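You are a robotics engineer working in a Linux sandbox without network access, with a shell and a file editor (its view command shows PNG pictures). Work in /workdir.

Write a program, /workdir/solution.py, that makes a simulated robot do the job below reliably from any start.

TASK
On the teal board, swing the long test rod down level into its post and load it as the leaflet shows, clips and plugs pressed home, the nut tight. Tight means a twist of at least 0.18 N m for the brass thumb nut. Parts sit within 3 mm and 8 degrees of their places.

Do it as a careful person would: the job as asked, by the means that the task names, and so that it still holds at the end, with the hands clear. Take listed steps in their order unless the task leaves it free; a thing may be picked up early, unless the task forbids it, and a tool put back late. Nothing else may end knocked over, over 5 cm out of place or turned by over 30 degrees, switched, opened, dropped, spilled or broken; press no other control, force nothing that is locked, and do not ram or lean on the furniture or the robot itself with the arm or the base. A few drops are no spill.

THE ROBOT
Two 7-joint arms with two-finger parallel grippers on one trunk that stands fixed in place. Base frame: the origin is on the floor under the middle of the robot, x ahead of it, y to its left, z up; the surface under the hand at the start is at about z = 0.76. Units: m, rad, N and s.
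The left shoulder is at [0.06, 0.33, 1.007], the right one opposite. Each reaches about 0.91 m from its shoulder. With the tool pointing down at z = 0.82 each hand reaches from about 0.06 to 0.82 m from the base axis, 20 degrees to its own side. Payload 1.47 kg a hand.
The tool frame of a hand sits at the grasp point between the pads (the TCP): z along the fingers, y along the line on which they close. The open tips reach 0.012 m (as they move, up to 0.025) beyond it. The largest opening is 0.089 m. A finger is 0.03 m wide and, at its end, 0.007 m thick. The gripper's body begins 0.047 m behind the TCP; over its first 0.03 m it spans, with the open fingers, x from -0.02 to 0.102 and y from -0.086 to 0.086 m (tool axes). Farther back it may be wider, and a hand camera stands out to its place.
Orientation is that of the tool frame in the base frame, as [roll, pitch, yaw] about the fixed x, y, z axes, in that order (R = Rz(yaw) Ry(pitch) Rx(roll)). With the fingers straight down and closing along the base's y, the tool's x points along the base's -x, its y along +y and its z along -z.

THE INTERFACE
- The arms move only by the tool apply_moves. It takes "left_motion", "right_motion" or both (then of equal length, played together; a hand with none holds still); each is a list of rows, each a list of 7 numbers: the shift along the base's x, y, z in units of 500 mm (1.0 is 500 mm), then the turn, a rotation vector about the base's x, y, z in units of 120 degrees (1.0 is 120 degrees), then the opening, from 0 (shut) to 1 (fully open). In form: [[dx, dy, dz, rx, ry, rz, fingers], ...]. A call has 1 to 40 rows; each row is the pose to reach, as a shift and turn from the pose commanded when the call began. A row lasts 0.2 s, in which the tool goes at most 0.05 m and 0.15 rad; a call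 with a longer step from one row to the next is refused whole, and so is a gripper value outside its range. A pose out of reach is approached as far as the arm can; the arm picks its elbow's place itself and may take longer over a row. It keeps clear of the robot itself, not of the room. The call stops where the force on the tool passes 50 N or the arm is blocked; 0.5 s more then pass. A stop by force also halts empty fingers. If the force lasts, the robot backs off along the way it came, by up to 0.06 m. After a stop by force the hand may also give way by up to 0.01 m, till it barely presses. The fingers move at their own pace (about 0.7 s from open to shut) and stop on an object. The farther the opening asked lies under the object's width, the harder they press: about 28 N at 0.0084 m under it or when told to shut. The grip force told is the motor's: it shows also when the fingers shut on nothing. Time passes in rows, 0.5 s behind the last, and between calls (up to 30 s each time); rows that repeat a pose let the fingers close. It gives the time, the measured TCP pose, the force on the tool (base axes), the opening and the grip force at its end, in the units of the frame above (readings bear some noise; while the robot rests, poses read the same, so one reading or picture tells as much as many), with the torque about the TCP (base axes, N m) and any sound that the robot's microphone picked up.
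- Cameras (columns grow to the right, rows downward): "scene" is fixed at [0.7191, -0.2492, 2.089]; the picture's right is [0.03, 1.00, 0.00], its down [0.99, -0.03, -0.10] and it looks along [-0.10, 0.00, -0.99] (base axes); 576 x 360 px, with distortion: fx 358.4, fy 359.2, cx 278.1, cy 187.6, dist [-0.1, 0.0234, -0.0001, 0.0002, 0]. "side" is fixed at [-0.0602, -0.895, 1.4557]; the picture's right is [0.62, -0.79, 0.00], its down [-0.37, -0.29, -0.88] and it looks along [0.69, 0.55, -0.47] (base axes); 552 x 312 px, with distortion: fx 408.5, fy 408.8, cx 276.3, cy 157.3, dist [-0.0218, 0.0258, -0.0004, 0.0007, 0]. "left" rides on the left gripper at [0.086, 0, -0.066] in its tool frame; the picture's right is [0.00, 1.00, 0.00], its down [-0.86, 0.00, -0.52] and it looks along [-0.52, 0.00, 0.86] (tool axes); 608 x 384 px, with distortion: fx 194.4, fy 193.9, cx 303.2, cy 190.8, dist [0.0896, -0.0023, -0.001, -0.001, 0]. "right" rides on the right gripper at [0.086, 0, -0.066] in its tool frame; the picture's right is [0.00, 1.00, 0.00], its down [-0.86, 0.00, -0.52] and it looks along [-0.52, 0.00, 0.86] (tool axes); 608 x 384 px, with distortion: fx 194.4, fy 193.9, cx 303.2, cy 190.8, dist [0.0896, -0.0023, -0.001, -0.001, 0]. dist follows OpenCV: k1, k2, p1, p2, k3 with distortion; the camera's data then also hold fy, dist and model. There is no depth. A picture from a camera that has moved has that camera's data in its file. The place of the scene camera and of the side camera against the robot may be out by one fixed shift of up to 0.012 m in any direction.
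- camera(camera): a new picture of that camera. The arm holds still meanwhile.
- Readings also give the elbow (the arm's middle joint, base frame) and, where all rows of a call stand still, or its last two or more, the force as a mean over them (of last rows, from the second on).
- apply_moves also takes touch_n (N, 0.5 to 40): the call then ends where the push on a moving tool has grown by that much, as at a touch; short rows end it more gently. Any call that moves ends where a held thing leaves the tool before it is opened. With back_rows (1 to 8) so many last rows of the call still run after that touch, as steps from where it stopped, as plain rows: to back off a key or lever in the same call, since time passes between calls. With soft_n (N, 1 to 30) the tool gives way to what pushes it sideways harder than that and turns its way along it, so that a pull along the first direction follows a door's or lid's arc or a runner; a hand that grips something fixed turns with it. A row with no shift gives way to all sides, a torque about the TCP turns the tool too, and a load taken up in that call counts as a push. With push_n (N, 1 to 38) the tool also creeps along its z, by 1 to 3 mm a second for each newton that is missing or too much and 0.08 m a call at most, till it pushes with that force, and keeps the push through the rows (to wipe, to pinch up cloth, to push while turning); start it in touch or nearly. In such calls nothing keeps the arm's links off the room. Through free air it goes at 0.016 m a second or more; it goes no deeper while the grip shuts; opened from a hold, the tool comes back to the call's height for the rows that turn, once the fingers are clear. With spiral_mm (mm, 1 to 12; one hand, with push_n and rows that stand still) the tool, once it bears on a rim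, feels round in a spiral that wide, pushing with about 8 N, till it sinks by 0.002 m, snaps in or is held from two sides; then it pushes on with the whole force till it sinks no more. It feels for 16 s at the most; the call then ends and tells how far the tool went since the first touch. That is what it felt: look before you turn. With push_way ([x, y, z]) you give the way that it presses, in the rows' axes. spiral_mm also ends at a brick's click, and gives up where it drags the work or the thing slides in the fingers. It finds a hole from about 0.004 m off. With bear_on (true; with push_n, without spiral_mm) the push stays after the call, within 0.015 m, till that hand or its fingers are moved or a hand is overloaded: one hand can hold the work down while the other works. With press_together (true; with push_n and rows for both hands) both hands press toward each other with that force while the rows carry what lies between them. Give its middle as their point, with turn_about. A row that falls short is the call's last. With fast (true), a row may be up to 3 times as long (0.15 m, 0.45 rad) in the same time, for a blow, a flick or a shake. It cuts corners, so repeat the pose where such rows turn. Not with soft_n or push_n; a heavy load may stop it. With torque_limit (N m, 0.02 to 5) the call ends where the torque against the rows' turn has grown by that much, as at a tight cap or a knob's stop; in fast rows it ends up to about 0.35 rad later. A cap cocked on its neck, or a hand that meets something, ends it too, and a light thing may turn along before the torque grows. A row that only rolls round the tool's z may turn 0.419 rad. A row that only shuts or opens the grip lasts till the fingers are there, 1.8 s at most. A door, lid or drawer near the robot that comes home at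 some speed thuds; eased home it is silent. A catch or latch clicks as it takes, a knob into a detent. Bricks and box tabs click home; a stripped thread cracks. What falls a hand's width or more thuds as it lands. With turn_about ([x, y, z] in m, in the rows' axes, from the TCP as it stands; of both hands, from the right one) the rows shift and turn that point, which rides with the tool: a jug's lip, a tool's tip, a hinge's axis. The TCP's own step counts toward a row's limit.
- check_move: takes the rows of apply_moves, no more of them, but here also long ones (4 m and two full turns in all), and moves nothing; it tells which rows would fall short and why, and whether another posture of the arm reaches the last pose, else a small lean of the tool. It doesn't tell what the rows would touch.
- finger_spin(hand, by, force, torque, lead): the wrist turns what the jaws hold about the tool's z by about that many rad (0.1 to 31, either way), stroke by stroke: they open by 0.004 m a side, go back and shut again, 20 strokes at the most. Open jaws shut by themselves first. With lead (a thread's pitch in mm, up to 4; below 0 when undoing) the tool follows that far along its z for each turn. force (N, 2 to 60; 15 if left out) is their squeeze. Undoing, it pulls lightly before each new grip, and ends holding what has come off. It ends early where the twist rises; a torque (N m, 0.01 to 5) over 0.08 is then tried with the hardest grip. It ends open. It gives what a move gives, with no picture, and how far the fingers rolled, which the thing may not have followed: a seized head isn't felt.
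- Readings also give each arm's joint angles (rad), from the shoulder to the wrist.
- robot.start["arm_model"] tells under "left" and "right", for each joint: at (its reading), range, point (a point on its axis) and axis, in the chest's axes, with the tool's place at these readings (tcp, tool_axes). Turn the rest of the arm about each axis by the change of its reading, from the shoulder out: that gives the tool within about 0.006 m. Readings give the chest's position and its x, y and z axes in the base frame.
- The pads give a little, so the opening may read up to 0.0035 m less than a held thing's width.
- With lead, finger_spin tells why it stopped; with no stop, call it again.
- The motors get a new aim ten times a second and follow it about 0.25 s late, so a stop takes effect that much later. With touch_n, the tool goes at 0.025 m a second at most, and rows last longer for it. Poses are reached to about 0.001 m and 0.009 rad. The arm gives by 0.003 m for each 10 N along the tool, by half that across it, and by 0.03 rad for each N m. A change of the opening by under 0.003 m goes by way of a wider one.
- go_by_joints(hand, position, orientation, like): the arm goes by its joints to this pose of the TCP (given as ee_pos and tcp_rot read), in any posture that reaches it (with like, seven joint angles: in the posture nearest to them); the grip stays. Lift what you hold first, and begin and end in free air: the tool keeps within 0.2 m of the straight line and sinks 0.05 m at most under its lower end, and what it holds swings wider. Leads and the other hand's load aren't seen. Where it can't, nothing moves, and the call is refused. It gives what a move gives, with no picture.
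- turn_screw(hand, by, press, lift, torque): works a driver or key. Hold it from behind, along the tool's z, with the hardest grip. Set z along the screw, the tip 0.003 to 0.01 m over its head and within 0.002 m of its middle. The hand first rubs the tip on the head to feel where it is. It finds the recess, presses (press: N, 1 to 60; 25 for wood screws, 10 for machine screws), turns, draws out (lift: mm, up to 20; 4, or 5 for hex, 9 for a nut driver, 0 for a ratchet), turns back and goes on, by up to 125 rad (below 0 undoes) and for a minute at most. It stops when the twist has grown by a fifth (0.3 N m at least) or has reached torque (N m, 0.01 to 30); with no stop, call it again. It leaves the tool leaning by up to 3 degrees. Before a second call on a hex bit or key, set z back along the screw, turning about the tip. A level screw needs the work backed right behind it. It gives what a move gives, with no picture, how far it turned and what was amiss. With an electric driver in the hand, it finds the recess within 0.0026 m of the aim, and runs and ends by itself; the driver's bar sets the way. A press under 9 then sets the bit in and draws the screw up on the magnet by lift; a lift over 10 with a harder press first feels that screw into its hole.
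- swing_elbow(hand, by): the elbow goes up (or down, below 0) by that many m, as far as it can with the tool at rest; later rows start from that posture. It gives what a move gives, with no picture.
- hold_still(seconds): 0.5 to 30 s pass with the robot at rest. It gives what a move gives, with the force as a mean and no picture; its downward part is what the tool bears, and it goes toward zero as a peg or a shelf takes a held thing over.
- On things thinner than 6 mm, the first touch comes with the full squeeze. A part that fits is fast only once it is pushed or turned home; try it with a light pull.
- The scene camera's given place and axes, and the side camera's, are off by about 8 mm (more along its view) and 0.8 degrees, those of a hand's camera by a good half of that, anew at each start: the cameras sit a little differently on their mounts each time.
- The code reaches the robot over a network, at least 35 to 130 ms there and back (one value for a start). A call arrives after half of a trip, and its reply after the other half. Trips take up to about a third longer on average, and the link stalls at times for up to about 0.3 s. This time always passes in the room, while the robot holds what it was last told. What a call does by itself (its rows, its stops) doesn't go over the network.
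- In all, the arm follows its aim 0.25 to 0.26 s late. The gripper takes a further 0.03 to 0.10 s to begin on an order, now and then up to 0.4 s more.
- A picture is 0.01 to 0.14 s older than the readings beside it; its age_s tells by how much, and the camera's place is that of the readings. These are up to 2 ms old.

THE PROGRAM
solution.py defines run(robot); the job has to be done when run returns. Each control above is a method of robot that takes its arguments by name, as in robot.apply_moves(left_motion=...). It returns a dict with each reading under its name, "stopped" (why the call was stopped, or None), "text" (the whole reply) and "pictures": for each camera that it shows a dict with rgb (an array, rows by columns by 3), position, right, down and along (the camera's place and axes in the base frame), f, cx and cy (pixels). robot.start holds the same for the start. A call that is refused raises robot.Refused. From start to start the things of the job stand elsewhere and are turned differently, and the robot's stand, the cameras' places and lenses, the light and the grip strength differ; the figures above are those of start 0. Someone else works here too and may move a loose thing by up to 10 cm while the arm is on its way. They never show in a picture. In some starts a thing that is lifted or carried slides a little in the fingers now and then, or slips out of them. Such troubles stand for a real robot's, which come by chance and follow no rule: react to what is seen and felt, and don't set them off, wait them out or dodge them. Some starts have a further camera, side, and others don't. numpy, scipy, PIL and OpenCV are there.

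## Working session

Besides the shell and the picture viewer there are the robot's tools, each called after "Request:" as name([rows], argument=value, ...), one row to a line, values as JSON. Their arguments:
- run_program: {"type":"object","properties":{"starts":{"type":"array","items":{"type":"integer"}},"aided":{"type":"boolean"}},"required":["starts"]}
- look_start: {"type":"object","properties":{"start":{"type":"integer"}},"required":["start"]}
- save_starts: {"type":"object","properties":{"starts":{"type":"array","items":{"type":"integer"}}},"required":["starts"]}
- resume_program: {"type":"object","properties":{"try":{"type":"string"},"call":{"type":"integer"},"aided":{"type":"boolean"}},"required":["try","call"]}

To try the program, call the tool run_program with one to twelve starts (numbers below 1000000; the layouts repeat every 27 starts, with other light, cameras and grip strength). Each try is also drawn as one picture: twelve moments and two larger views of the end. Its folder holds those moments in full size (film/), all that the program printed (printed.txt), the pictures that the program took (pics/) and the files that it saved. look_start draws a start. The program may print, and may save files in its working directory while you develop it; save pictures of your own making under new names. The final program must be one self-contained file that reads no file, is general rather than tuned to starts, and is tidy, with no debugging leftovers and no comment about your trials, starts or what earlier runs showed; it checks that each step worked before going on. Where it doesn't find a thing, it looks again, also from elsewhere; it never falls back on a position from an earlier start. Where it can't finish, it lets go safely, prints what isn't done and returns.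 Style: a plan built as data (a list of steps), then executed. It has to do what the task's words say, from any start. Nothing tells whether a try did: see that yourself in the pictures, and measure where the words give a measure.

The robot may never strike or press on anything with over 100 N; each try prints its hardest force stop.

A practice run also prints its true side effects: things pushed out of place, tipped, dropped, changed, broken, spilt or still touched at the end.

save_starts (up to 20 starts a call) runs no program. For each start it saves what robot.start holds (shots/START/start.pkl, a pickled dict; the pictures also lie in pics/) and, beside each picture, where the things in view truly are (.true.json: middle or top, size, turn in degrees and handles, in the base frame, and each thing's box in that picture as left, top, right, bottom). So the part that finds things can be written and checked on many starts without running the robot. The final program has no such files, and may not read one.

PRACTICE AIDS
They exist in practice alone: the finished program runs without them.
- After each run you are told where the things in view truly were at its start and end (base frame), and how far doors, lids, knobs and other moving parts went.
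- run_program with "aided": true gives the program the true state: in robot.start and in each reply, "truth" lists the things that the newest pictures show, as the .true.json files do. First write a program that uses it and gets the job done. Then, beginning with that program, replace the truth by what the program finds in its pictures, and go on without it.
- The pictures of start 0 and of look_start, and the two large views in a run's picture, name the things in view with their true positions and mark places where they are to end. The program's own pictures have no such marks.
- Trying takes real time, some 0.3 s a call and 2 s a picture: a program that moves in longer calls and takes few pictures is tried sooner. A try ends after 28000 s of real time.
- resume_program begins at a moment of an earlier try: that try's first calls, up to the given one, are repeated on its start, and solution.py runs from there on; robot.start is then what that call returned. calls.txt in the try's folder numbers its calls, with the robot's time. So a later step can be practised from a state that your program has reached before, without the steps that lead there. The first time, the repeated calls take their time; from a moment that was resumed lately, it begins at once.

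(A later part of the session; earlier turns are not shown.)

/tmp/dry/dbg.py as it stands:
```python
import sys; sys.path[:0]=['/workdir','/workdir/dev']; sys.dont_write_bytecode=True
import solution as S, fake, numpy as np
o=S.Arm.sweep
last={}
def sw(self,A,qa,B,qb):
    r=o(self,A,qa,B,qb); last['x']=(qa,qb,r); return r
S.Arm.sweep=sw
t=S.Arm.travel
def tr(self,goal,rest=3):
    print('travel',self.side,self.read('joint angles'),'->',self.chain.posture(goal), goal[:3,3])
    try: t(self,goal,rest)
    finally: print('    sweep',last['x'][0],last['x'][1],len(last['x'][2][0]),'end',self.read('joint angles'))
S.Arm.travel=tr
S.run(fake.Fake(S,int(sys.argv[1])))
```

```bash
cd /workdir; cat dev/s8_grasp.py
```

```text
# ---------------------------------------------------------------- choosing grasps

FINGER_PLAY = 5 * MM
STAGING = [(-88, 0), (-88, 40), (-88, -40), (-88, 140), (-88, -140), (0, 270), (-15, -270), (95, 270)]
ROOM_WANTED = np.repeat([1.2, 2, 3, 4, 5], [2, 2, 4, 2, 7]) * MM


class Grasp:
    """The tool's pose in a part's frame, the width between the pads, and how poor a hold it is.

    Grasps of one kind differ only by the part's symmetry. In a rough one the part may turn as the fingers shut.
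    """

    def __init__(self, tool, width, cost, kind, rough=False):
        self.tool, self.width, self.cost, self.kind, self.rough = tool, width, cost, kind, rough


@functools.lru_cache(None)
def grasps(part):
    found = []
    for heading, width, half, heights in part.holds:
        width, reach = width * MM, tip_reach(width * MM)
        patch = np.array([(u, 0, z - np.mean(heights)) for u in np.linspace(-half, half, 7)
                          for z in np.linspace(*heights, 15)]) * MM
        for lean, across, depth in itertools.product(range(-180, 180, 15), (0, -5, 5, -9, 9, -12, 12, -15, 15), (0, 2, 3.5, 5, 7, 10, 14)):
            tool = attitude(0, lean) @ pose([across * MM, 0, depth * MM - reach])
            x, _, z = apply(inverse(tool), patch).T
            cover = np.mean((np.abs(x) < 14.5 * MM) & (z < reach - 0.5 * MM) & (z > reach - 36 * MM))
            if cover < 0.3:
                continue
            cost = 3 * (1 - cover) + abs(across) / 10 + abs(depth - 7) / 30
            for flip in (0, 180):
                placed = pose([0, 0, np.mean(heights) * MM]) @ turn(Z, heading + flip) @ tool
                found.append(Grasp(placed, width, cost, (0 if part.is_round else heading + flip, lean, across, depth)))
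    palm = hand_boxes(0)[10:]
    free = {g.kind: None for g in found}
    for g in found:
        if free[g.kind] is None:
            free[g.kind] = gaps(g.tool @ palm, part.solids, 0.01).min() > 3 * MM
    return [g for g in found if free[g.kind]]


def rough_grasps(part, T):
    """Pinches with a level closing line, in any direction, across a part as it lies."""
    found, points = [], apply(T, part.shape.hull)
    for kind in itertools.product(range(0, 360, 12), range(-72, 73, 12), (0, -6, 6, -11, 11), (2, 5, 9, 15)):
        R = attitude(*kind[:2])
        (x, y, z), (x0, _, z0) = apply(inverse(R), points).T, apply(inverse(R) @ T, part.bulk)
        x0, tip = x0 + kind[2] * MM, z0 + kind[3] * MM
        swept, held = (np.abs(x - x0) < 0.017) & (z < tip + 0.001), (np.abs(x - x0) < 0.013) & (z < tip - 0.002)
        if held.mean() > 0.25 and np.ptp(y[held]) > np.ptp(y[swept]) - 0.003 and z.min() > tip - 0.06:
            width = np.ptp(y[swept])
            tool = inverse(T) @ R @ pose([x0, y[swept].min() + width / 2, tip - tip_reach(width)])
            found.append(Grasp(tool, round(width / 0.002) * 0.002, 3 * (1 - held.mean()) + abs(kind[2]) / 10 + 40 * width, kind, True))
    return found


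def lean_cost(tools):
    return (np.degrees(np.arccos(np.clip(-tools[..., 2, 2], -1, 1))) / 45) ** 2


def crowding(tools, width, boxes, ways, play=FINGER_PLAY):
    """For each tool pose, the cost of what stands near the hand as it comes in along the ways; inf where it would hit."""
    tools = np.reshape(tools, (-1, 4, 4))
    shut, wide = hand_boxes(width), hand_boxes(width + 2 * play)
    spare = np.full((len(tools), len(shut)), 0.02)
    for hand, back in [(shut, 0.0), (wide, 0.0), (wide, 0.02), (wide, 0.05)]:
        live = spare.min(1) > 0
        moved = tools[live].copy()
        moved[:, :3, 3] += back * (np.broadcast_to(ways, (len(tools), 3)))[live]
        gap = gaps((moved[:, None] @ hand).reshape(-1, 4, 4), boxes, 0.02).min(1).reshape(-1, len(hand))
        spare[live] = np.minimum(spare[live], gap - ROOM_WANTED)
    cost = np.clip(1 - spare[:, 2:].min(1) / 0.008, 0, 1) + 0.3 * np.clip(1 - spare[:, :2].min(1) / 0.002, 0, 1)
    return np.where(spare.min(1) > 0, cost, np.inf)


def strain(arm, tool, way, boxes):
    """The cost of the arm's posture at a tool pose and a little way back from it; inf if it has none."""
    cost = 0.0
    for T in (tool, shifted(tool, 0.06 * way)):
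        q = arm.chain.posture(T)
        if q is None or gaps(arm.chain.link_boxes(q), boxes).min() < 0.01:
            return np.inf
        cost = max(cost, 3 * max(0.0, 0.35 - arm.chain.slack(q)) + max(0.0, q[3] - 2.5) * 2)
    return cost + sum(2.5 for T in arm.failures if (np.array(apart(T, tool)) < [0.065, 20]).all())


class Carry:
    """A way to move a part: which arm, which grasp, and the pose in which it is set down."""

    def __init__(self, cost, arm, grasp, goal):
        self.cost, self.arm, self.grasp, self.goal = cost, arm, grasp, goal


def plan_carry(arms, part, start, goals, boxes, limit, options=None):
    """The cheapest carry of a part from its pose to any one of the goal poses, or None if all cost more than the limit."""
    options = options or grasps(part)
    tools = np.array([g.tool for g in options])
    goals = np.array(goals)
    base = np.array([g.cost for g in options]) + 0.5 * lean_cost(start @ tools) + lean_cost(goals[:, None] @ tools).min(0)
    upward = np.maximum((start @ tools)[:, 2, 2], (goals[:, None] @ tools)[..., 2, 2].min(0)) > -0.2
    order = [i for i in np.argsort(base, kind="stable") if not upward[i]]
    best, endings = Carry(limit, None, None, None), {}

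    def ending(arm, grasp):
        key = (arm.side, grasp.kind)
        if key not in endings:
            if grasp.kind not in endings:
                ends = goals @ grasp.tool
                endings[grasp.kind] = ends, crowding(ends, grasp.width, boxes, Z) + lean_cost(ends)
            ends, costs = endings[grasp.kind]
            natural = ends[:, :2, 0] @ unit(ends[0, :2, 3] - arm.chain.points[0, :2])
            costs = costs + 0.2 * (1 - natural)
            endings[key] = (np.inf, None)
            for i in np.argsort(costs):
                if costs[i] < endings[key][0]:
                    endings[key] = min(endings[key], (costs[i] + strain(arm, ends[i], Z, boxes), ends[i]), key=lambda e: e[0])
        return endings[key]

    for first in range(0, len(order), 60):
        batch = order[first:first + 60]
        if base[batch[0]] >= best.cost:
            break
        for width in {options[i].width for i in batch}:
            group = [i for i in batch if options[i].width == width]
            picks = start @ tools[group]
            for i, pick, crowd in zip(group, picks, crowding(picks, width, boxes, -picks[:, :3, 2])):
                for arm in arms if base[i] + crowd < best.cost else ():
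                    cost, end = ending(arm, options[i])
                    cost += options[i].cost + 0.5 * lean_cost(pick) + crowd
                    cost += 0.5 * np.linalg.norm(pick[:2, 3] - arm.chain.points[0, :2])
                    if cost < best.cost:
                        cost += strain(arm, pick, -pick[:3, 2], boxes)
                    if cost < best.cost:
                        best = Carry(cost, arm, options[i], end @ inverse(options[i].tool))
    return best if best.arm else None


def free_spots(board, boxes):
    """The two places on the board that have most room for putting a part down."""
    places = [apply(board, [x * MM, y * MM, BOARD_TOP]) for x, y in STAGING]
    room = [gaps([pose(p + 0.04 * Z, np.eye(3) * [1e-3, 1e-3, 0.032])], boxes, 0.07).min() for p in places]
    return [places[i] for i in np.argsort(np.negative(room), kind="stable")[:2]]


def put_down(part, board, spot, turns):
    """Poses in which a part rests on a spot, for each of the turns at every 30 degrees of yaw."""
    poses = np.array([pose(spot) @ turn(Z, yaw) @ T @ pose(-part.middle) for T in turns for yaw in range(0, 360, 30)])
    return resting(part, board, poses)


def plan_move(arms, part, start, board, boxes):
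    """The first carry on a part's way to its seat (None if no hand can get a hold), and whether it ends there."""
    seats = shifted(board @ part.seat, part.proud * Z) @ part.turns
    direct = plan_carry(arms, part, start, seats, boxes, 9.0)
    if direct and direct.cost < 4.5:
        return direct, True
    best, total = direct, direct.cost + 1 if direct else 16.0
    rests = part.rests + (UPRIGHT if start[2, 2] > 0.999 and part.rests[0] is not UPRIGHT[0] else [])
    spots = free_spots(board, boxes)
    for spot, rest in itertools.product(spots, rests):
        stops = put_down(part, board, spot, [rest])
        if plan_carry(arms, part, start, stops, boxes, total - 1.5) is None:
            continue
        for stop in stops[:1] if part.is_round else stops:
            onward = plan_carry(arms, part, stop, seats, boxes, min(9.0, total - 1.2))
            first = onward and plan_carry(arms, part, start, stop @ part.turns if part.is_round else [stop], boxes, total - onward.cost)
            if first:
                best, total = first, first.cost + onward.cost
        if best is not direct:
            break
    spot = max(spots, key=lambda p: np.linalg.norm(p - start[:3, 3]))
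    as_found = [pose(R=start[:3, :3])]
    best = best or plan_carry(arms, part, start, put_down(part, board, spot, rests + as_found), boxes, 12.0)
    best = best or plan_carry(arms, part, start, put_down(part, board, spot, as_found), boxes, 12.0, rough_grasps(part, start))
    return best, best is not None and best is direct


def choose(arms, options, width, boxes, play=FINGER_PLAY):
    """Of options (cost, tool poses to pass through), the one that suits an arm best: (arm, tool poses)."""
    best = (np.inf, None, None)
    for cost, tools in sorted(options, key=lambda option: option[0]):
        if cost >= best[0]:
            break
        tools = np.array(tools)
        cost += crowding(tools, width, boxes, -tools[:, :3, 2], play).max()
        for arm in arms if cost < best[0] else ():
            total = cost + max(strain(arm, T, -T[:3, 2], boxes) for T in tools)
            total += 0.5 * np.linalg.norm(tools[0, :2, 3] - arm.chain.points[0, :2]) + 0.3 * arm.parked
            if total < best[0] and (np.abs(np.diff([arm.chain.posture(T) for T in tools], axis=0)) < 0.8).all():
                best = (total, arm, tools)
    if best[1] is None:
        raise Trouble("no arm can get there")
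    return best[1:]


def plan_drag(arms, part, start, board, boxes):
    """An arm, and tool poses in which its shut finger tips bear on a part and draw it to where there is more room."""
    bulk, hull = apply(start, part.bulk), apply(start, part.shape.hull)
    corners = np.array([[a * 0.013, b * 0.005, tip_reach(0)] for a, b in SIGNS])
    touches, costs = [], []
    for yaw, lean, roll, nearer in itertools.product(range(0, 360, 10), range(-80, 81, 10), range(-60, 61, 15), (0, 0.009)):
        R = attitude(yaw, lean) @ turn(X, roll)
        tips, point = apply(R, corners), bulk - nearer * R[:3, 2] * [1, 1, 0]
        free = open_share(point[None], point + 0.1 * Z, start @ part.solids)[0]
        if free < 0.97:
            touches.append(pose(point + 0.1 * (1 - free) * Z - tips[tips[:, 2] < tips[:, 2].min() + MM].mean(0)) @ R)
            costs.append(0.3 * lean_cost(R) + 100 * nearer)
    touches = np.array(touches)
    costs = np.array(costs) + crowding(touches, 0.0, boxes, -touches[:, :3, 2], 0.0)

    def room(shift):
        steps = [shift * share for share in np.linspace(0, 1, 8)]
        heights = [ground(board, hull + step).max() for step in steps]
        bumps = min(gaps(shifted(start, step + 0.003 * Z) @ part.solids, boxes).min() for step in steps[1:])
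        if np.diff(heights).max() > 0 or bumps < -0.002 or apply(inverse(board), bulk + shift)[0] < -0.15:
            return 0.0
        foot = (bulk + shift) * [1, 1, 0] + Z * ground(board, bulk + shift)
        near = [boxes[(boxes[:, 2, 3] + np.abs(boxes[:, 2, :3]).sum(1)) > foot[2] + height] for height in (0.004, 0.04)]
        return sum(gaps([beam(foot, foot + 0.15 * Z, MM)], group, most).min() for group, most in zip(near, (0.03, 0.09)))
    shifts = [length * rotation(Z * angle) @ X for length in (0.03, 0.055, 0.08) for angle in np.arange(16) * np.pi / 8]
    for shift in sorted(shifts, key=room, reverse=True)[:12]:
        options = [(costs[i], [shifted(touches[i], shift * share) for share in (0, 0.33, 0.67, 1)])
                   for i in np.argsort(costs)[:400] if costs[i] < np.inf]
        with contextlib.suppress(Trouble):
            return choose(arms, options if room(shift) else [], 0.0, boxes, 0.0)
    raise Trouble(f"no hand can get at the {part.name}")
```

```bash
cd /workdir; cat dev/s9_work.py; cat dev/dbg.py
```

```text
# ---------------------------------------------------------------- doing the work

class Fitter(Bench):
    """The steps of the job. Each looks first at how things stand, so any of them can be tried again."""

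    def is_home(self, part, T, above=0.0):
        """Whether a part is in its place, or no more than a given height straight above it."""
        home = self.board @ part.seat
        distance, angle = part.differ(T, shifted(home, Z * np.clip(T[2, 3] - home[2, 3], -0.002, above)))
        return distance < 0.0025 and angle < (12 if above else 7)

    def back_off(self, arm, opening, way):
        arm.fingers(opening)
        arm.hold = None
        arm.straight(shifted(arm.tool, 0.04 * way), rest=2, touch_n=15)

    def confirm(self, arm, part):
        """Make sure that a part still lies where it was found."""
        picture = self.picture(arm, part)
        T = sharpen([picture], part, self.places[part], (0.001,) * 3 + (0.02,) * 3)
        if picture.sees(apply(T, part.shape.hull)).mean() > 0.4 and shown(picture, part, T) < 0.4:
            raise Trouble(f"the {part.name} is no longer where it was")

    def approach(self, arm, tool, width, part=None, leeway=0.0035):
        """Bring the open fingers round something, and shut them on it."""
        self.park(self.other(arm))
        arm.prepare(width + 2 * FINGER_PLAY)
        arm.travel(tool @ pose([0, 0, -0.05]))
        try:
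            if part:
                self.confirm(arm, part)
            arm.settle(tool @ pose([0, 0, -0.05]), 0.5 * MM)
            if arm.straight(tool, rest=3, touch_n=4) is None:
                arm.settle(tool)
            if part:
                self.confirm(arm, part)
            if apart(arm.tool, tool)[0] > 0.003:
                arm.failures.append(tool)
                raise Trouble("something is in the fingers' way")
            arm.fingers(0)
            if not -leeway < arm.opening - width < 0.0035:
                arm.failures.append(tool)
                raise Trouble(f"the fingers shut to {arm.opening / MM:.0f} mm instead of {width / MM:.0f}")
        except Trouble:
            self.back_off(arm, width + 2 * FINGER_PLAY, -tool[:3, 2])
            raise

    def pick(self, part, arm, grasp):
        self.approach(arm, self.places[part] @ grasp.tool, grasp.width, part, 0.7 * grasp.width if grasp.rough else 0.0035)
        start, planned = self.places.pop(part), inverse(grasp.tool) @ pose(grasp.tool[:3, 3])
        miss = offset(planned, inverse(arm.tool) @ start @ pose(grasp.tool[:3, 3]))
        T = nudged(planned, miss * [1, 0, 1, 0, 1, 0]) @ pose(-grasp.tool[:3, 3])
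        arm.hold = Hold(part, T, arm.opening if grasp.rough else grasp.width, grasp.rough)
        lift = 0.022 + part.entry * (part.differ(start, self.board @ part.seat)[0] < part.entry)
        heights = itertools.takewhile(lambda h: gaps(shifted(arm.tool, h * Z) @ hand_boxes(grasp.width), self.boxes()).min() > MM,
                                      np.arange(0.006, lift + MM, 0.004))
        arm.straight(shifted(arm.tool, max(heights, default=0.004) * Z), step=0.005, rest=2)
        self.check_hold(arm)

    def still_held(self, arm):
        """Raise if the part has left the fingers, and note that it must lie somewhere below them."""
        if arm.opening < (0.004 if arm.hold.rough else arm.hold.width - 0.005) or "left the" in (arm.reply["stopped"] or ""):
            part, T = arm.hold.part, arm.tool @ arm.hold.T
            self.places[part], arm.hold = resting(part, self.board, T[None])[0], None
            raise Trouble(f"the {part.name} slipped out of the fingers")

    def check_hold(self, arm):
        """See how the part sits between the pads now; returns how far it is from where it was thought to be."""
        self.still_held(arm)
        if arm.hold.rough:
            return 0.0
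        part, picture = arm.hold.part, self.picture(arm)
        expected = picture.carrier @ arm.hold.T
        T = fit_in_hand(picture, part, expected)
        if shown(picture, part, T) < 0.4:
            return 0.0
        arm.hold.T = inverse(picture.carrier) @ T
        return np.linalg.norm(apply(T, part.shape.hull) - apply(expected, part.shape.hull), axis=1).max()

    def hover(self, arm, goal, height):
        """Bring the held part to a height above a goal pose; returns the tool's pose for the goal itself."""
        for _ in range(4):
            tool = goal @ inverse(arm.hold.T)
            above = shifted(tool, height * Z)
            distance, angle = apart(arm.tool, above)
            if distance > 0.006 or angle > 6:
                if gaps(shifted(tool, (arm.hold.part.proud + 0.004) * Z) @ hand_boxes(arm.opening), self.boxes()).min() < 0:
                    raise Trouble(f"the {arm.hold.part.name} sits badly in the fingers")
                arm.travel(above)
            arm.settle(above)
            if self.check_hold(arm) < 0.0015:
                tool = goal @ inverse(arm.hold.T)
                arm.settle(shifted(tool, height * Z))
                return tool
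        raise Trouble(f"the {arm.hold.part.name} does not stay put in the fingers")

    def lower(self, arm, depth):
        """Go straight down to a height, or till the touch."""
        arm.straight(shifted(arm.tool, Z * (depth - arm.tool[2, 3])), step=0.005, rest=2, touch_n=3)
        self.still_held(arm)

    def let_go(self, arm):
        part, T = arm.hold.part, arm.tool @ arm.hold.T
        self.back_off(arm, arm.opening + 2 * FINGER_PLAY, Z)
        self.places[part] = T

    def set_down(self, arm, goal):
        self.lower(arm, self.hover(arm, goal, 0.02 if arm.hold.rough else 0.012)[2, 3] - 0.003)
        self.let_go(arm)

    def put_aside(self, arm):
        """Put down what a hand holds, however it sits in the fingers."""
        self.still_held(arm)
        part, boxes = arm.hold.part, self.boxes()
        turns = part.rests + [pose(R=(arm.tool @ arm.hold.T)[:3, :3])]
        stops = [(3.0 * (T is turns[-1]), stop) for spot in free_spots(self.board, boxes) for T in turns
                 for stop in put_down(part, self.board, spot, [T])]
        options = [(cost + lean_cost(stop @ inverse(arm.hold.T)), [shifted(stop, 0.012 * Z) @ inverse(arm.hold.T)]) for cost, stop in stops]
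        arm.travel(choose([arm], options, arm.hold.width, boxes)[1][0])
        self.lower(arm, arm.tool[2, 3] - 0.02)
        self.let_go(arm)

    def drag(self, part):
        """Draw a part out of a tight corner with the finger tips."""
        arm, tools = plan_drag(self.arms, part, self.places[part], self.board, self.boxes(part))
        above, shift = shifted(tools[0], 0.004 * Z), tools[-1][:3, 3] - tools[0][:3, 3]
        self.park(self.other(arm))
        arm.prepare(0.0)
        arm.travel(above @ pose([0, 0, -0.05]))
        try:
            self.confirm(arm, part)
            arm.straight(above, rest=3, touch_n=4)
            if apart(arm.tool, above)[0] > 0.006:
                arm.failures.append(above)
                raise Trouble("something is in the fingers' way")
            arm.settle(above)
            arm.straight(shifted(above, -0.022 * Z), step=0.001, touch_n=4)
            first = arm.tool[:3, 3]
            arm.straight(shifted(arm.tool, shift - 0.002 * Z), step=0.004, rest=2, touch_n=15)
            self.places[part] = resting(part, self.board, shifted(self.places[part], arm.tool[:3, 3] - first)[None])[0]
            arm.straight(shifted(arm.tool, 0.005 * Z), rest=1)
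        finally:
            arm.straight(arm.tool @ pose([0, 0, -0.04]), rest=2, touch_n=15)

    def insert(self, arm, goal):
        """Put the held part into its place, feeling for the way in, and press it as far home as this grip allows.

        Returns whether it was heard to snap in.
        """
        part, clicks = arm.hold.part, arm.clicks
        for aside in (0.0, 0.004, -0.004):
            tool = self.hover(arm, shifted(goal, -part.proud * Z), part.entry + 0.007)
            if aside:
                arm.settle(shifted(arm.tool, aside * unit(np.cross(tool[:3, 1], Z))))
            self.lower(arm, tool[2, 3] + part.proud - 0.002)
            if arm.tool[2, 3] - tool[2, 3] > part.proud + 0.0025 and arm.clicks == clicks:
                arm.push(12, spiral_mm=4)
                self.still_held(arm)
            if arm.tool[2, 3] - tool[2, 3] < max(part.proud + 0.003, part.entry / 2) or arm.clicks > clicks:
                break
            arm.straight(shifted(arm.tool, Z * (tool[2, 3] + part.entry + 0.007 - arm.tool[2, 3])), rest=2)
        else:
            raise Trouble(f"the {part.name} does not go in")
        if part.push and not part.proud:
            arm.push(part.push, 1.6)
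        self.let_go(arm)
        return arm.clicks > clicks

    def seen_in_seat(self, arm, part, heights):
        """Whether a picture from where the hand is shows a part in its place, or at one of these heights above it."""
        picture = self.picture(arm, part)
        T = in_seat([picture], part, self.board, heights)
        if shown(picture, part, T) < 0.6:
            return False
        self.places[part] = T
        return True

    def press(self, part):
        """Press a part home from above with shut fingers."""
        top = apply(self.board @ part.seat, [0, 0, part.shape.hull[:, 2].max()])
        options = [((lean / 15) ** 2, [pose(top + 0.012 * Z) @ attitude(yaw, lean) @ pose([0, 0, -tip_reach(0)])])
                   for yaw in range(0, 360, 15) for lean in (0, 8, -8, 16, -16)]
        arm, (tool,) = choose(self.arms, options, 0.0, self.boxes(part), 0.0)
        self.park(self.other(arm))
        arm.prepare(0.0)
        arm.travel(shifted(tool, 0.01 * Z))
        clicks = arm.clicks
        arm.straight(shifted(tool, -0.014 * Z), step=0.005, rest=2, touch_n=4)
        arm.push(part.push, 4.0)
        tips = apply(arm.tool, [[x, 0, tip_reach(0)] for x in (-0.01, 0.01)])
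        arm.straight(shifted(arm.tool, 0.04 * Z), rest=2)
        if arm.clicks == clicks and abs(tips[:, 2].min() - top[2]) > 0.002:
            raise Trouble(f"the {part.name} is not pressed home")
        if not self.seen_in_seat(arm, part, [0.0]) and not self.is_home(part, self.find(part)):
            raise Trouble(f"the {part.name} has not stayed in its place")

    def fit(self, part):
        """Bring a part to its place, by way of fresh grips where one won't do, and see that it is home."""
        play, snapped = (part.entry - 0.003 if part.push or part.proud else 0.0), False
        for _ in range(7):
            if self.is_home(part, self.find(part), play):
                break
            carry, direct = plan_move(self.arms, part, self.places[part], self.board, self.boxes(part))
            if carry is None:
                self.drag(part)
                continue
            self.pick(part, carry.arm, carry.grasp)
            if not direct:
                self.set_down(carry.arm, carry.goal)
                continue
            snapped = self.insert(carry.arm, carry.goal)
            if self.seen_in_seat(carry.arm, part, [0.0] if snapped else np.arange(0, play + MM, MM)):
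                break
        else:
            raise Trouble(f"the {part.name} is not in its place")
        if part.push and not snapped:
            self.press(part)

    def see_rod(self):
        tip = apply(self.rod(self.rod_angle), [0, 0.27, 0])
        for distance in (0.13, 0.25):
            angle = self.measure_rod(self.look(ROD_END, tip, distance, lambda yaws, ways: 6 * (1 + ways[:, 0])))
            if angle is not None:
                self.rod_angle = angle
                return angle
        raise Trouble("the rod's end is not in view")

    def swing_rod(self):
        """Take the rod near its end, lead it down its arc and press it into the post."""
        start = self.see_rod()

        def tools(grip, angles):
            return [self.rod(angle) @ pose([0, 0.241, -0.006]) @ grip @ pose([0, 0, -tip_reach(0.004)]) for angle in angles]
        grips = [attitude(yaw, lean) @ pose([0, 0, -0.0155 * abs(np.sin(np.radians(lean))) / 2]) for yaw in (-90, 90) for lean in range(-45, 46, 15)]
        options = [(lean_cost(grip) * 2, tools(grip, np.linspace(start, 0, 6))) for grip in grips]
        arm, chosen = choose(self.arms, options, 0.004, self.boxes(ROD_END))
        grip = next(g for g, (_, option) in zip(grips, options) if np.allclose(option, chosen))
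        self.approach(arm, chosen[0], 0.004)
        stopped = arm.follow(tools(grip, np.linspace(start, min(start, 7), 24)), rest=2, soft_n=15)
        stopped = stopped or arm.follow(tools(grip, np.linspace(min(start, 7), -0.8, 10)), rest=2, touch_n=8)
        if apart(arm.tool, chosen[-1])[0] < 0.012:
            arm.push(10, 1.6)
        reached = apply(inverse(self.rod(0)), (arm.tool @ inverse(grip @ pose([0, 0, -tip_reach(0.004)])))[:3, 3])
        self.rod_angle = np.degrees(np.arctan2(reached[2], reached[1]) + 0.006 / 0.241)
        self.back_off(arm, 0.004 + 2 * FINGER_PLAY, -arm.tool[:3, 2])
        if abs(self.see_rod()) > 0.5:
            raise Trouble("the rod is not level in its post")
        self.rod_angle = 0.0

    def tighten_nut(self):
        """Take the nut squarely from above and run it down the pin till it is tight."""
        if not self.is_home(NUT, self.places.get(NUT, np.eye(4)), NUT.entry - 0.003):
            self.fit(NUT)
        width, axis = NUT.holds[0][1] * MM, apply(self.board @ NUT.seat, [0, 0, 0]) * [1, 1, 0]
        middle = axis + Z * (min(self.places[NUT][2, 3], NUT.seat[2, 3] + NUT.proud) + 0.0055)
        options = [(0.0, [pose(middle + Z * tip_reach(width)) @ attitude(yaw)]) for yaw in range(0, 360, 15)]
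        arm, (tool,) = choose(self.arms, options, width, self.boxes(NUT))
        self.approach(arm, tool, width)
        arm.push(6)
        tight = 0
        for _ in range(6):
            arm.reply = self.robot.finger_spin(hand=arm.side, by=20, force=15, torque=NUT_TORQUE, lead=NUT_PITCH)
            tight = tight + 1 if "rose to the torque" in arm.reply["text"] else 0
            if tight == 2:
                break
        self.back_off(arm, width + 2 * FINGER_PLAY, Z)
        self.places[NUT] = self.board @ NUT.seat
        if not self.is_home(NUT, self.find(NUT)) or tight < 2:
            raise Trouble("the nut is not tight on the weights")

    def clear_hands(self):
        for arm in self.arms:
            if arm.hold:
                with contextlib.suppress(Trouble):
                    self.put_aside(arm)
            if arm.hold:
                self.lower(arm, TABLE)
                self.let_go(arm)

    def withdraw(self):
        for arm in sorted(self.arms, key=lambda arm: arm.tool[2, 3]):
            self.park(arm)


NUT_TORQUE, NUT_PITCH = 0.3, 1.25
TRIES = 5
PLAN = [("find the board and the parts", Fitter.survey),
        ("press the rest post into its socket", Fitter.fit, POST),
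        ("swing the rod down into the post", Fitter.swing_rod),
        ("clip the bubble level onto the rod", Fitter.fit, LEVEL),
        ("clip the saddle onto the rod's end", Fitter.fit, SADDLE),
        ("put the large weight on the saddle", Fitter.fit, LARGE),
        ("put the medium weight on it", Fitter.fit, MEDIUM),
        ("put the small weight on it", Fitter.fit, SMALL),
        ("put the thumb nut on the pin", Fitter.fit, NUT),
        ("tighten the thumb nut", Fitter.tighten_nut),
        ("press the power plug into its socket", Fitter.fit, PLUG),
        ("take the hands clear", Fitter.withdraw)]


def attempt(fitter, title, step, *arguments):
    for _ in range(TRIES):
        try:
            step(fitter, *arguments)
            print("done:", title)
            return True
        except (Trouble, fitter.robot.Refused) as trouble:
            print(f"trouble ({title}): {trouble}")
            with contextlib.suppress(Trouble):
                fitter.clear_hands()
    return False


def run(robot):
    fitter = Fitter(robot)
    for i, step in enumerate(PLAN):
        if not attempt(fitter, *step):
            print("NOT DONE:", "; ".join(title for title, *_ in PLAN[i:-1]) or step[0])
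            if fitter.board is not None:
                attempt(fitter, *PLAN[-1])
            return


# ================================================================ DEV ONLY
import pickle, time, traceback
np.set_printoptions(precision=2, suppress=True, linewidth=200)
_S = {'f': None, 'n': 0, 't': 0.0, 'calls': 0, 'log': []}
def _rel(part, T):
    f = _S['f']; c = apply(inverse(f.board) @ T, part.middle) * 1000; d, a = part.differ(T, f.board @ part.seat) if part.seat is not None else (1, 0)
    if d < .02: return 'seat+%s a%.1f' % ((apply(T, part.middle) - apply(f.board @ part.seat, part.middle)) * 1000, a)
    return '%s tilt %.0f' % (c.round(), np.degrees(np.arccos(np.clip(T[2, 2], -1, 1))))
_TRUE = {'rest post': 'forked rest post', 'bubble level': 'clip-on bubble level', 'large weight': 'large test weight', 'medium weight': 'medium test weight', 'small weight': 'small test weight', 'thumb nut': 'brass thumb nut', 'power plug': 'power link plug', 'weight saddle': 'weight saddle'}
def _true(part, T, axes=np.eye(3)):
    t = [t for t in _S.get('truth') or [] if t['name'] == _TRUE.get(part.name)]
    return 'TRUE-est %s tilt %+.0f' % (((t[0]['centre'] - apply(T, part.middle)) @ axes * 1000).round(1), t[0].get('tilt', 0) - np.degrees(np.arccos(min(1, T[2, 2])))) if t else ''
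def _say(*a): print('  [%.0f #%d p%d]' % (_S['t'], _S['calls'], _S['n']), *a, flush=True)
def _wrap(owner, name, after):
    old = getattr(owner, name) if isinstance(owner, type) else globals()[name]
    def new(*a, **k):
        r = old(*a, **k); after(r, *a, **k); return r
    setattr(owner, name, new) if isinstance(owner, type) else globals().__setitem__(name, new)
def _state(f):
    return {'board': f.board, 'easel': f.easel, 'rod': f.rod_angle, 'places': {p.name: T for p, T in f.places.items()}, 'mounts': {a.side: m for a, m in f.mounts.items()},
            'hold': {a.side: a.hold and (a.hold.part.name, a.hold.T, a.hold.width, a.hold.rough) for a in f.arms}, 'order': {a.side: a.order for a in f.arms},
            'reply': {a.side: {k: v for k, v in a.reply.items() if k not in ('pictures', 'arm_model')} for a in f.arms}, 'calls': _S['calls']}
def _picture(p, f, arm, subject=None):
    _S['calls'] += 1; _S['n'] += 1; p.number = _S['n']
    _S['log'].append(dict(_state(f), n=_S['n'], side=arm.side, subject=subject and subject.name, carrier=p.carrier, hand=p.hand, blockers=p.blockers, fits=[], truth=_S.get('truth'),
                          jpg=cv2.imencode('.png', np.uint8(p.rgb))[1], focal=p.focal, centre=p.centre, lens=p.lens))
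def _shown(r, p, part, T):
    if hasattr(p, 'number'): _S['log'][p.number - 1]['fits'].append((part.name, T, r))
def _rows(r, arm, twists, **k):
    _S['calls'] += 1; _S['t'] = arm.reply.get('time', 0)
    extra = [l for l in arm.reply['text'].splitlines() if not l.startswith(('left_', 'right_', 'time', 'chest', 'left joints', 'right joints')) and l.strip()]
    if r or 'push_n' in k or any('heard' in l for l in extra):
        h = arm.hold
        _say(arm.side, {a: b for a, b in k.items() if a != 'push_way'}, 'F', arm.read('wrist_force'), 'w%.1f' % (arm.opening * 1000), _rel(h.part, arm.tool @ h.T) if h else (arm.tool[:3, 3] - _S['f'].board[:3, 3]) * 1000, '|', ' / '.join(extra)[:260])
_wrap(Bench, 'picture', _picture); _wrap(None, 'shown', _shown); _wrap(Arm, 'rows', _rows)
def _last(k): return ','.join('%.2f' % e['fits'][-1][2] for e in _S['log'][-k:] if e['fits'])
_wrap(Bench, 'survey', lambda r, f: _say('board', f.board[:2, 3] * 1000, *['%s %s;' % (p.name[-6:], _rel(p, T)) for p, T in f.places.items()]))
_wrap(Bench, 'inspect', lambda r, f, part, g: _say('inspect', part.name, _rel(part, g), '->', r is not None and _rel(part, r), _last(2), _true(part, g if r is None else r)))
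_wrap(Bench, 'measure_rod', lambda r, f, p: _say('rod', r, _last(1)))
_wrap(None, 'plan_move', lambda r, *a: r[0] and _say('plan', 'ROUGH' * r[0].grasp.rough, r[0].arm.side, '%.1f' % r[0].cost, r[0].grasp.kind, 'direct' if r[1] else 'stage ' + _rel(a[1], r[0].goal)))
_wrap(Fitter, 'check_hold', lambda r, f, arm: _say('hold moved %.1f' % (r * 1000), _last(1), 'w%.1f' % (arm.opening * 1000), _true(arm.hold.part, arm.tool @ arm.hold.T, arm.tool[:3, :3])))
_wrap(None, 'plan_drag', lambda r, *a: _say('drag', r[0].side, (r[1][-1] - r[1][0])[:2, 3] * 1000, 'z', r[1][0][:3, 2]))
_wrap(Fitter, 'seen_in_seat', lambda r, f, arm, part, h: _say('seen in seat', r, _rel(part, f.places[part]), _last(1), _true(part, f.places[part])))
_wrap(Fitter, 'confirm', lambda r, f, arm, part: _say('confirm', _last(1)))
_wrap(Fitter, 'is_home', lambda r, f, part, T, above=0: part.differ(T, f.board @ part.seat)[0] < .02 and _say('home?', part.name, r, _rel(part, T), _last(1)))
_init = Bench.__init__
def _new_init(f, robot):
    _S['f'] = f
    if RESUME:
        robot.start['arm_model'] = pickle.load(open('/workdir/shots/%d/start.pkl' % RESUME['layout'], 'rb'))['arm_model']
    _init(f, robot)
    spin, cam = robot.finger_spin, robot.camera
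    def camera(**k):
        r = cam(**k); _S['truth'] = r.get('truth'); return r
    robot.camera = camera
    def finger_spin(**k):
        r = spin(**k); _S['calls'] += 1
        _say('spin', (np.array(r[k['hand'] + '_ee_pos']) - f.board[:3, 3]) * 1000, ' / '.join(l for l in r['text'].splitlines() if not l.startswith(('left_', 'right_', 'time', 'chest', 'left joints', 'right joints')))[:260]); return r
    robot.finger_spin = finger_spin
    if RESUME:
        e = pickle.load(open(RESUME['log'], 'rb'))[RESUME['picture'] - 1]; by = {p.name: p for p in PARTS}
        f.board, f.easel, f.rod_angle, f.places = e['board'], e['easel'], e['rod'], {by[n]: T for n, T in e['places'].items()}
        for a in f.arms:
            f.mounts[a], a.order = e['mounts'][a.side], e['order'][a.side]; h = e['hold'][a.side]; a.hold = h and Hold(by[h[0]], *h[1:])
        _S['calls'] = e['calls']
Bench.__init__ = _new_init
RESUME = None
_run = run
def run(robot):
    if RESUME: PLAN[:] = PLAN[RESUME['step']:RESUME.get('until')]
    try: _run(robot)
    except Exception: print(traceback.format_exc())
    finally: pickle.dump(_S['log'], open('log.pk', 'wb'))
```

```bash
cd /workdir; for n in 108 115 132; do echo "== $n"; ls runs/015_start$n; tail -12 runs/015_start$n/printed.txt | sed 's/the commanded pose.*//' | cut -c1-220; done; dmesg 2>/dev/null | tail -5; free -m; df -h /workdir | tail -1
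```

```text
== 108
calls.txt
film
film.png
pics
printed.txt
solution.py
  [541 #234 p44] right {'push_n': 10} F [-3.4  0.4  9.2] w5.0 [ 19.76 106.89 876.2 ] | 
  [560 #240 p45] rod -0.09999999999999831 1.09
done: swing the rod down into the post
  [580 #246 p47] inspect bubble level [  64. -284.  786.] tilt 0 -> [  64. -284.  786.] tilt 0 0.96,1.12 TRUE-est [ 0.   0.3 -0.3] tilt -0
  [580 #246 p47] plan  right 2.5 (0, -15, 0, 5) direct
  [588 #249 p48] confirm 1.03
  [602 #259 p49] confirm 0.99
  [606 #262 p50] hold moved 1.1 0.75 w16.1 TRUE-est [0.4 0.4 0.6] tilt -0
  [612 #263 p50] right {} F [ 0.3 -0.4  1.7] w0.0 [ -34. -194.  952.] tilt 14 | stopped in row 10 (right hand): the held thing left the tool; 
trouble (clip the bubble level onto the rod): the right hand was stopped on its way: stopped in row 10 (right hand): the held thing left the tool; 
  [617 #266 p51] inspect bubble level [ -34. -194.  793.] tilt 14 -> False 0.75,0.37 TRUE-est [156.5 -17.1  -6.7] tilt -14
  [646 #275 p55] inspect bubble level [ 123. -211.  787.] tilt 6 -> [ 123. -210.  786.] tilt 0 1.14,0.71 TRUE-est [-0.5 -0.4 -0.3] tilt -0
== 115
calls.txt
film
film.png
pics
printed.txt
solution.py
trouble (put the small weight on it): the left hand was stopped on its way: stopped in row 9 (left hand): the held thing left the tool; 
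  [728 #311 p65] inspect small weight [ 41. 168. 783.] tilt 1 -> False 1.35,-0.00 TRUE-est [ 51.5 117.6  -6.3] tilt -1
  [752 #319 p69] inspect small weight [ 94. 285. 778.] tilt 4 -> [ 94. 286. 777.] tilt 0 1.34,1.22 TRUE-est [-0.7 -0.1 -0. ] tilt -0
  [752 #319 p69] plan  left 1.5 (0, 0, 0, 3.5) direct
  [760 #322 p70] confirm 1.07
  [769 #328 p71] confirm 1.10
  [773 #331 p72] hold moved 0.6 0.97 w29.9 TRUE-est [-0.3  0.1  0.2] tilt -0
  [784 #337 p73] hold moved 0.7 0.82 w29.9 TRUE-est [0.1 0.3 0.3] tilt -2
  [792 #342 p73] left {'touch_n': 3} F [ 0.2 -0.1  1.3] w29.9 seat+[-0.35  0.19  0.51] a0.3 | stopped in row 8 (left hand): the force on the tool changed by as much as was asked; 
  [796 #345 p74] seen in seat True seat+[-0.49  0.06  0.  ] a0.0 0.84 TRUE-est [ 0.5  0.3 -0.5] tilt +0
done: put the small weight on it
  [806 #350 p76] inspect thumb nut [153. -53. 773.] tilt 87 -> [151. -52. 774.] tilt 93 1.10,1.10 TRUE-est [ 0.8 -0.2 -0.7] tilt -3
== 132
calls.txt
film
film.png
pics
printed.txt
solution.py
done: swing the rod down into the post
  [216 #86 p19] inspect bubble level [-94.   7. 787.] tilt 1 -> [-94.   6. 786.] tilt 0 1.11,0.99 TRUE-est [-0.1  0.2 -0.3] tilt -0
  [216 #86 p19] plan  right 1.6 (90, 15, 0, 5) direct
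  [224 #89 p20] confirm 1.18
  [234 #95 p21] confirm 1.07
  [238 #98 p22] hold moved 0.2 0.89 w44.0 TRUE-est [ 0.1  0.3 -0.4] tilt -0
  [248 #104 p23] hold moved 0.1 0.77 w44.0 TRUE-est [-0.1 -0.1 -0.5] tilt -0
  [256 #109 p23] right {'touch_n': 3} F [-1.1  0.8 -0.6] w44.0 seat+[-0.21  0.07 -0.38] a0.2 | heard: snap / stopped in row 6 (right hand): the force on the tool changed by as much as was asked; 
  [258 #110 p23] right {'push_n': 12} F [-7.1 -2.3 11.2] w44.0 seat+[-0.11  0.17 -0.46] a0.4 | 
  [262 #113 p24] seen in seat True seat+[ 0.49 -0.22 -0.  ] a0.0 0.94 TRUE-est [-0.8  0.3  0.2] tilt +0
done: clip the bubble level onto the rod
  [283 #119 p26] inspect weight saddle [184. 408. 794.] tilt 49 -> [205. 419. 780.] tilt 82 0.85,0.58 TRUE-est [-247.   -94.3   26.6] tilt -82
               total        used        free      shared  buff/cache   available
Mem:            3984         333        3469          13         405        3651
Swap:              0           0           0
/dev/vda        252G  3.2G   78G   4% /
```

```bash
cd /workdir; grep -h -B3 -A1 "left the" runs/015_start*/printed.txt | sed 's/the commanded pose.*//' | cut -c1-260 | head -70
```

```text
  [91 #27 p11] confirm 0.97
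  [104 #36 p12] confirm 1.16
  [108 #39 p13] hold moved 6.5 1.06 w17.9 TRUE-est [ 0.3 -0.3  0.1] tilt +0
  [116 #40 p13] right {} F [-1.  -0.2  0.8] w0.1 [-171. -167. 1010.] tilt 18 | heard: thud / stopped in row 17 (right hand): the held thing left the tool; 
trouble (press the rest post into its socket): the right hand was stopped on its way: stopped in row 17 (right hand): the held thing left the tool; 
  [133 #47 p16] inspect rest post [-171. -167.  800.] tilt 18 -> [-146. -217.  781.] tilt 102 0.90,1.03 TRUE-est [ 0.1 -0.1  0.1] tilt +0
--
  [588 #249 p48] confirm 1.03
  [602 #259 p49] confirm 0.99
  [606 #262 p50] hold moved 1.1 0.75 w16.1 TRUE-est [0.4 0.4 0.6] tilt -0
  [612 #263 p50] right {} F [ 0.3 -0.4  1.7] w0.0 [ -34. -194.  952.] tilt 14 | stopped in row 10 (right hand): the held thing left the tool; 
trouble (clip the bubble level onto the rod): the right hand was stopped on its way: stopped in row 10 (right hand): the held thing left the tool; 
  [617 #266 p51] inspect bubble level [ -34. -194.  793.] tilt 14 -> False 0.75,0.37 TRUE-est [156.5 -17.1  -6.7] tilt -14
--
  [465 #204 p41] confirm 1.31
  [479 #213 p42] confirm 1.17
  [483 #216 p43] hold moved 0.9 1.19 w38.6 TRUE-est [0.2 0.2 0.4] tilt -0
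  [487 #217 p43] left {} F [-1.3 -1.8  0.9] w0.2 [ 19. 232. 931.] tilt 1 | heard: thud / stopped in row 14 (left hand): the held thing left the tool; 
trouble (put the medium weight on it): the left hand was stopped on its way: stopped in row 14 (left hand): the held thing left the tool; 
  [504 #224 p46] inspect medium weight [ 19. 232. 778.] tilt 1 -> [  3. 293. 777.] tilt 0 1.28,1.27 TRUE-est [ 0.2 -0.3 -0.3] tilt -0
--
  [1000 #390 p77] confirm 1.33
  [1015 #400 p78] confirm 1.45
  [1019 #403 p79] hold moved 0.6 1.24 w13.4 TRUE-est [0.5 0.1 0.3] tilt +0
  [1029 #404 p79] right {} F [0.1 0.1 0. ] w0.0 seat+[-0.15  0.93 18.41] a0.4 | stopped in row 31 (right hand): the held thing left the tool; 
trouble (press the power plug into its socket): the right hand was stopped on its way: stopped in row 31 (right hand): the held thing left the tool; 
  [1056 #413 p82] inspect power plug seat+[-0.15  0.93 -2.34] a0.4 -> [ -78. -104.  778.] tilt 0 1.23,1.00 TRUE-est [ 0.6 -0.5 12.4] tilt +180
--
  [576 #260 p55] confirm 1.15
  [586 #267 p56] confirm 1.26
  [590 #270 p57] hold moved 0.1 1.11 w25.1 TRUE-est [ 0.5 -0.1  0.7] tilt -0
  [595 #271 p57] right {} F [-0.5  0.1  2.5] w0.1 [ -19. -238.  922.] tilt 10 | stopped in row 10 (right hand): the held thing left the tool; 
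trouble (put the thumb nut on the pin): the right hand was stopped on its way: stopped in row 10 (right hand): the held thing left the tool; 
  [613 #278 p60] inspect thumb nut [ -19. -238.  780.] tilt 10 -> [  32. -312.  779.] tilt 180 0.93,0.87 TRUE-est [-0.3  0.4 -0. ] tilt +0
--
  [821 #386 p79] confirm 0.96
  [836 #396 p80] confirm 1.13
  [840 #399 p81] hold moved 0.7 1.02 w25.2 TRUE-est [ 0.2 -0.4  0.5] tilt +0
  [843 #400 p81] left {} F [-0.5 -0.4 -0.6] w0.0 [-99.  25. 812.] tilt 180 | stopped in row 8 (left hand): the held thing left the tool; 
trouble (put the thumb nut on the pin): the left hand was stopped on its way: stopped in row 8 (left hand): the held thing left the tool; 
  [854 #405 p83] inspect thumb nut [-99.  25. 779.] tilt 180 -> [-91.  38. 779.] tilt 180 0.90,0.87 TRUE-est [ 0.4  0.3 -0. ] tilt +0
--
  [930 #441 p90] confirm 0.94
  [940 #448 p91] confirm 0.94
  [944 #451 p92] hold moved 0.3 0.82 w26.2 TRUE-est [-0.4 -0.4  0.3] tilt -1
  [949 #452 p92] right {} F [ 0.2 -0.3 -0.4] w0.0 [-88.  41. 794.] tilt 180 | stopped in row 18 (right hand): the held thing left the tool; 
trouble (put the thumb nut on the pin): the right hand was stopped on its way: stopped in row 18 (right hand): the held thing left the tool; 
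  [962 #458 p94] inspect thumb nut [-88.  41. 779.] tilt 180 -> [-90.  33. 779.] tilt 180 0.88,0.92 TRUE-est [ 0.8 -0.4 -0. ] tilt +0
--
  [1167 #563 p113] confirm 0.94
  [1181 #573 p114] confirm 0.95
  [1185 #576 p115] hold moved 0.5 0.83 w26.2 TRUE-est [0.3 0.1 0.5] tilt +1
  [1189 #577 p115] right {} F [ 0.6  0.1 -0.7] w0.0 [-87.  32. 831.] tilt 180 | stopped in row 11 (right hand): the held thing left the tool; 
trouble (put the thumb nut on the pin): the right hand was stopped on its way: stopped in row 11 (right hand): the held thing left the tool; 
  [1206 #583 p117] inspect thumb nut [-87.  32. 779.] tilt 180 -> [-83.  21. 779.] tilt 180 0.88,1.00 TRUE-est [ 0.2 -0.  -0. ] tilt +0
--
  [1231 #596 p119] confirm 1.03
trouble (put the thumb nut on the pin): the thumb nut slipped out of the fingers
NOT DONE: put the thumb nut on the pin; tighten the thumb nut; press the power plug into its socket
  [1236 #599 p119] left {} F [-0.6  0.  -0.3] w0.0 [-82.9   20.75 821.3 ] | stopped in row 1 (left hand): the held thing left the tool; 
trouble (take the hands clear): the left hand was stopped on its way: stopped in row 1 (left hand): the held thing left the tool; 
done: take the hands clear
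--
  [89 #28 p11] confirm 1.10
  [104 #38 p12] confirm 1.10
  [108 #41 p13] hold moved 0.1 1.10 w17.7 TRUE-est [0.1 0.2 0.7] tilt -1
  [121 #43 p13] right {} F [ 1.2 -0.5 -0.8] w0.0 [ 11.  75. 849.] tilt 1 | heard: thud / stopped in row 17 (right hand): the held thing left the tool; 
trouble (press the rest post into its socket): the right hand was stopped on its way: stopped in row 17 (right hand): the held thing left the tool; 
  [150 #52 p16] inspect rest post seat+[-8.95  0.36 -1.13] a0.6 -> [-62. 189. 783.] tilt 90 1.21,1.19 TRUE-est [-0.1 -0.5  0.3] tilt +0
--
```

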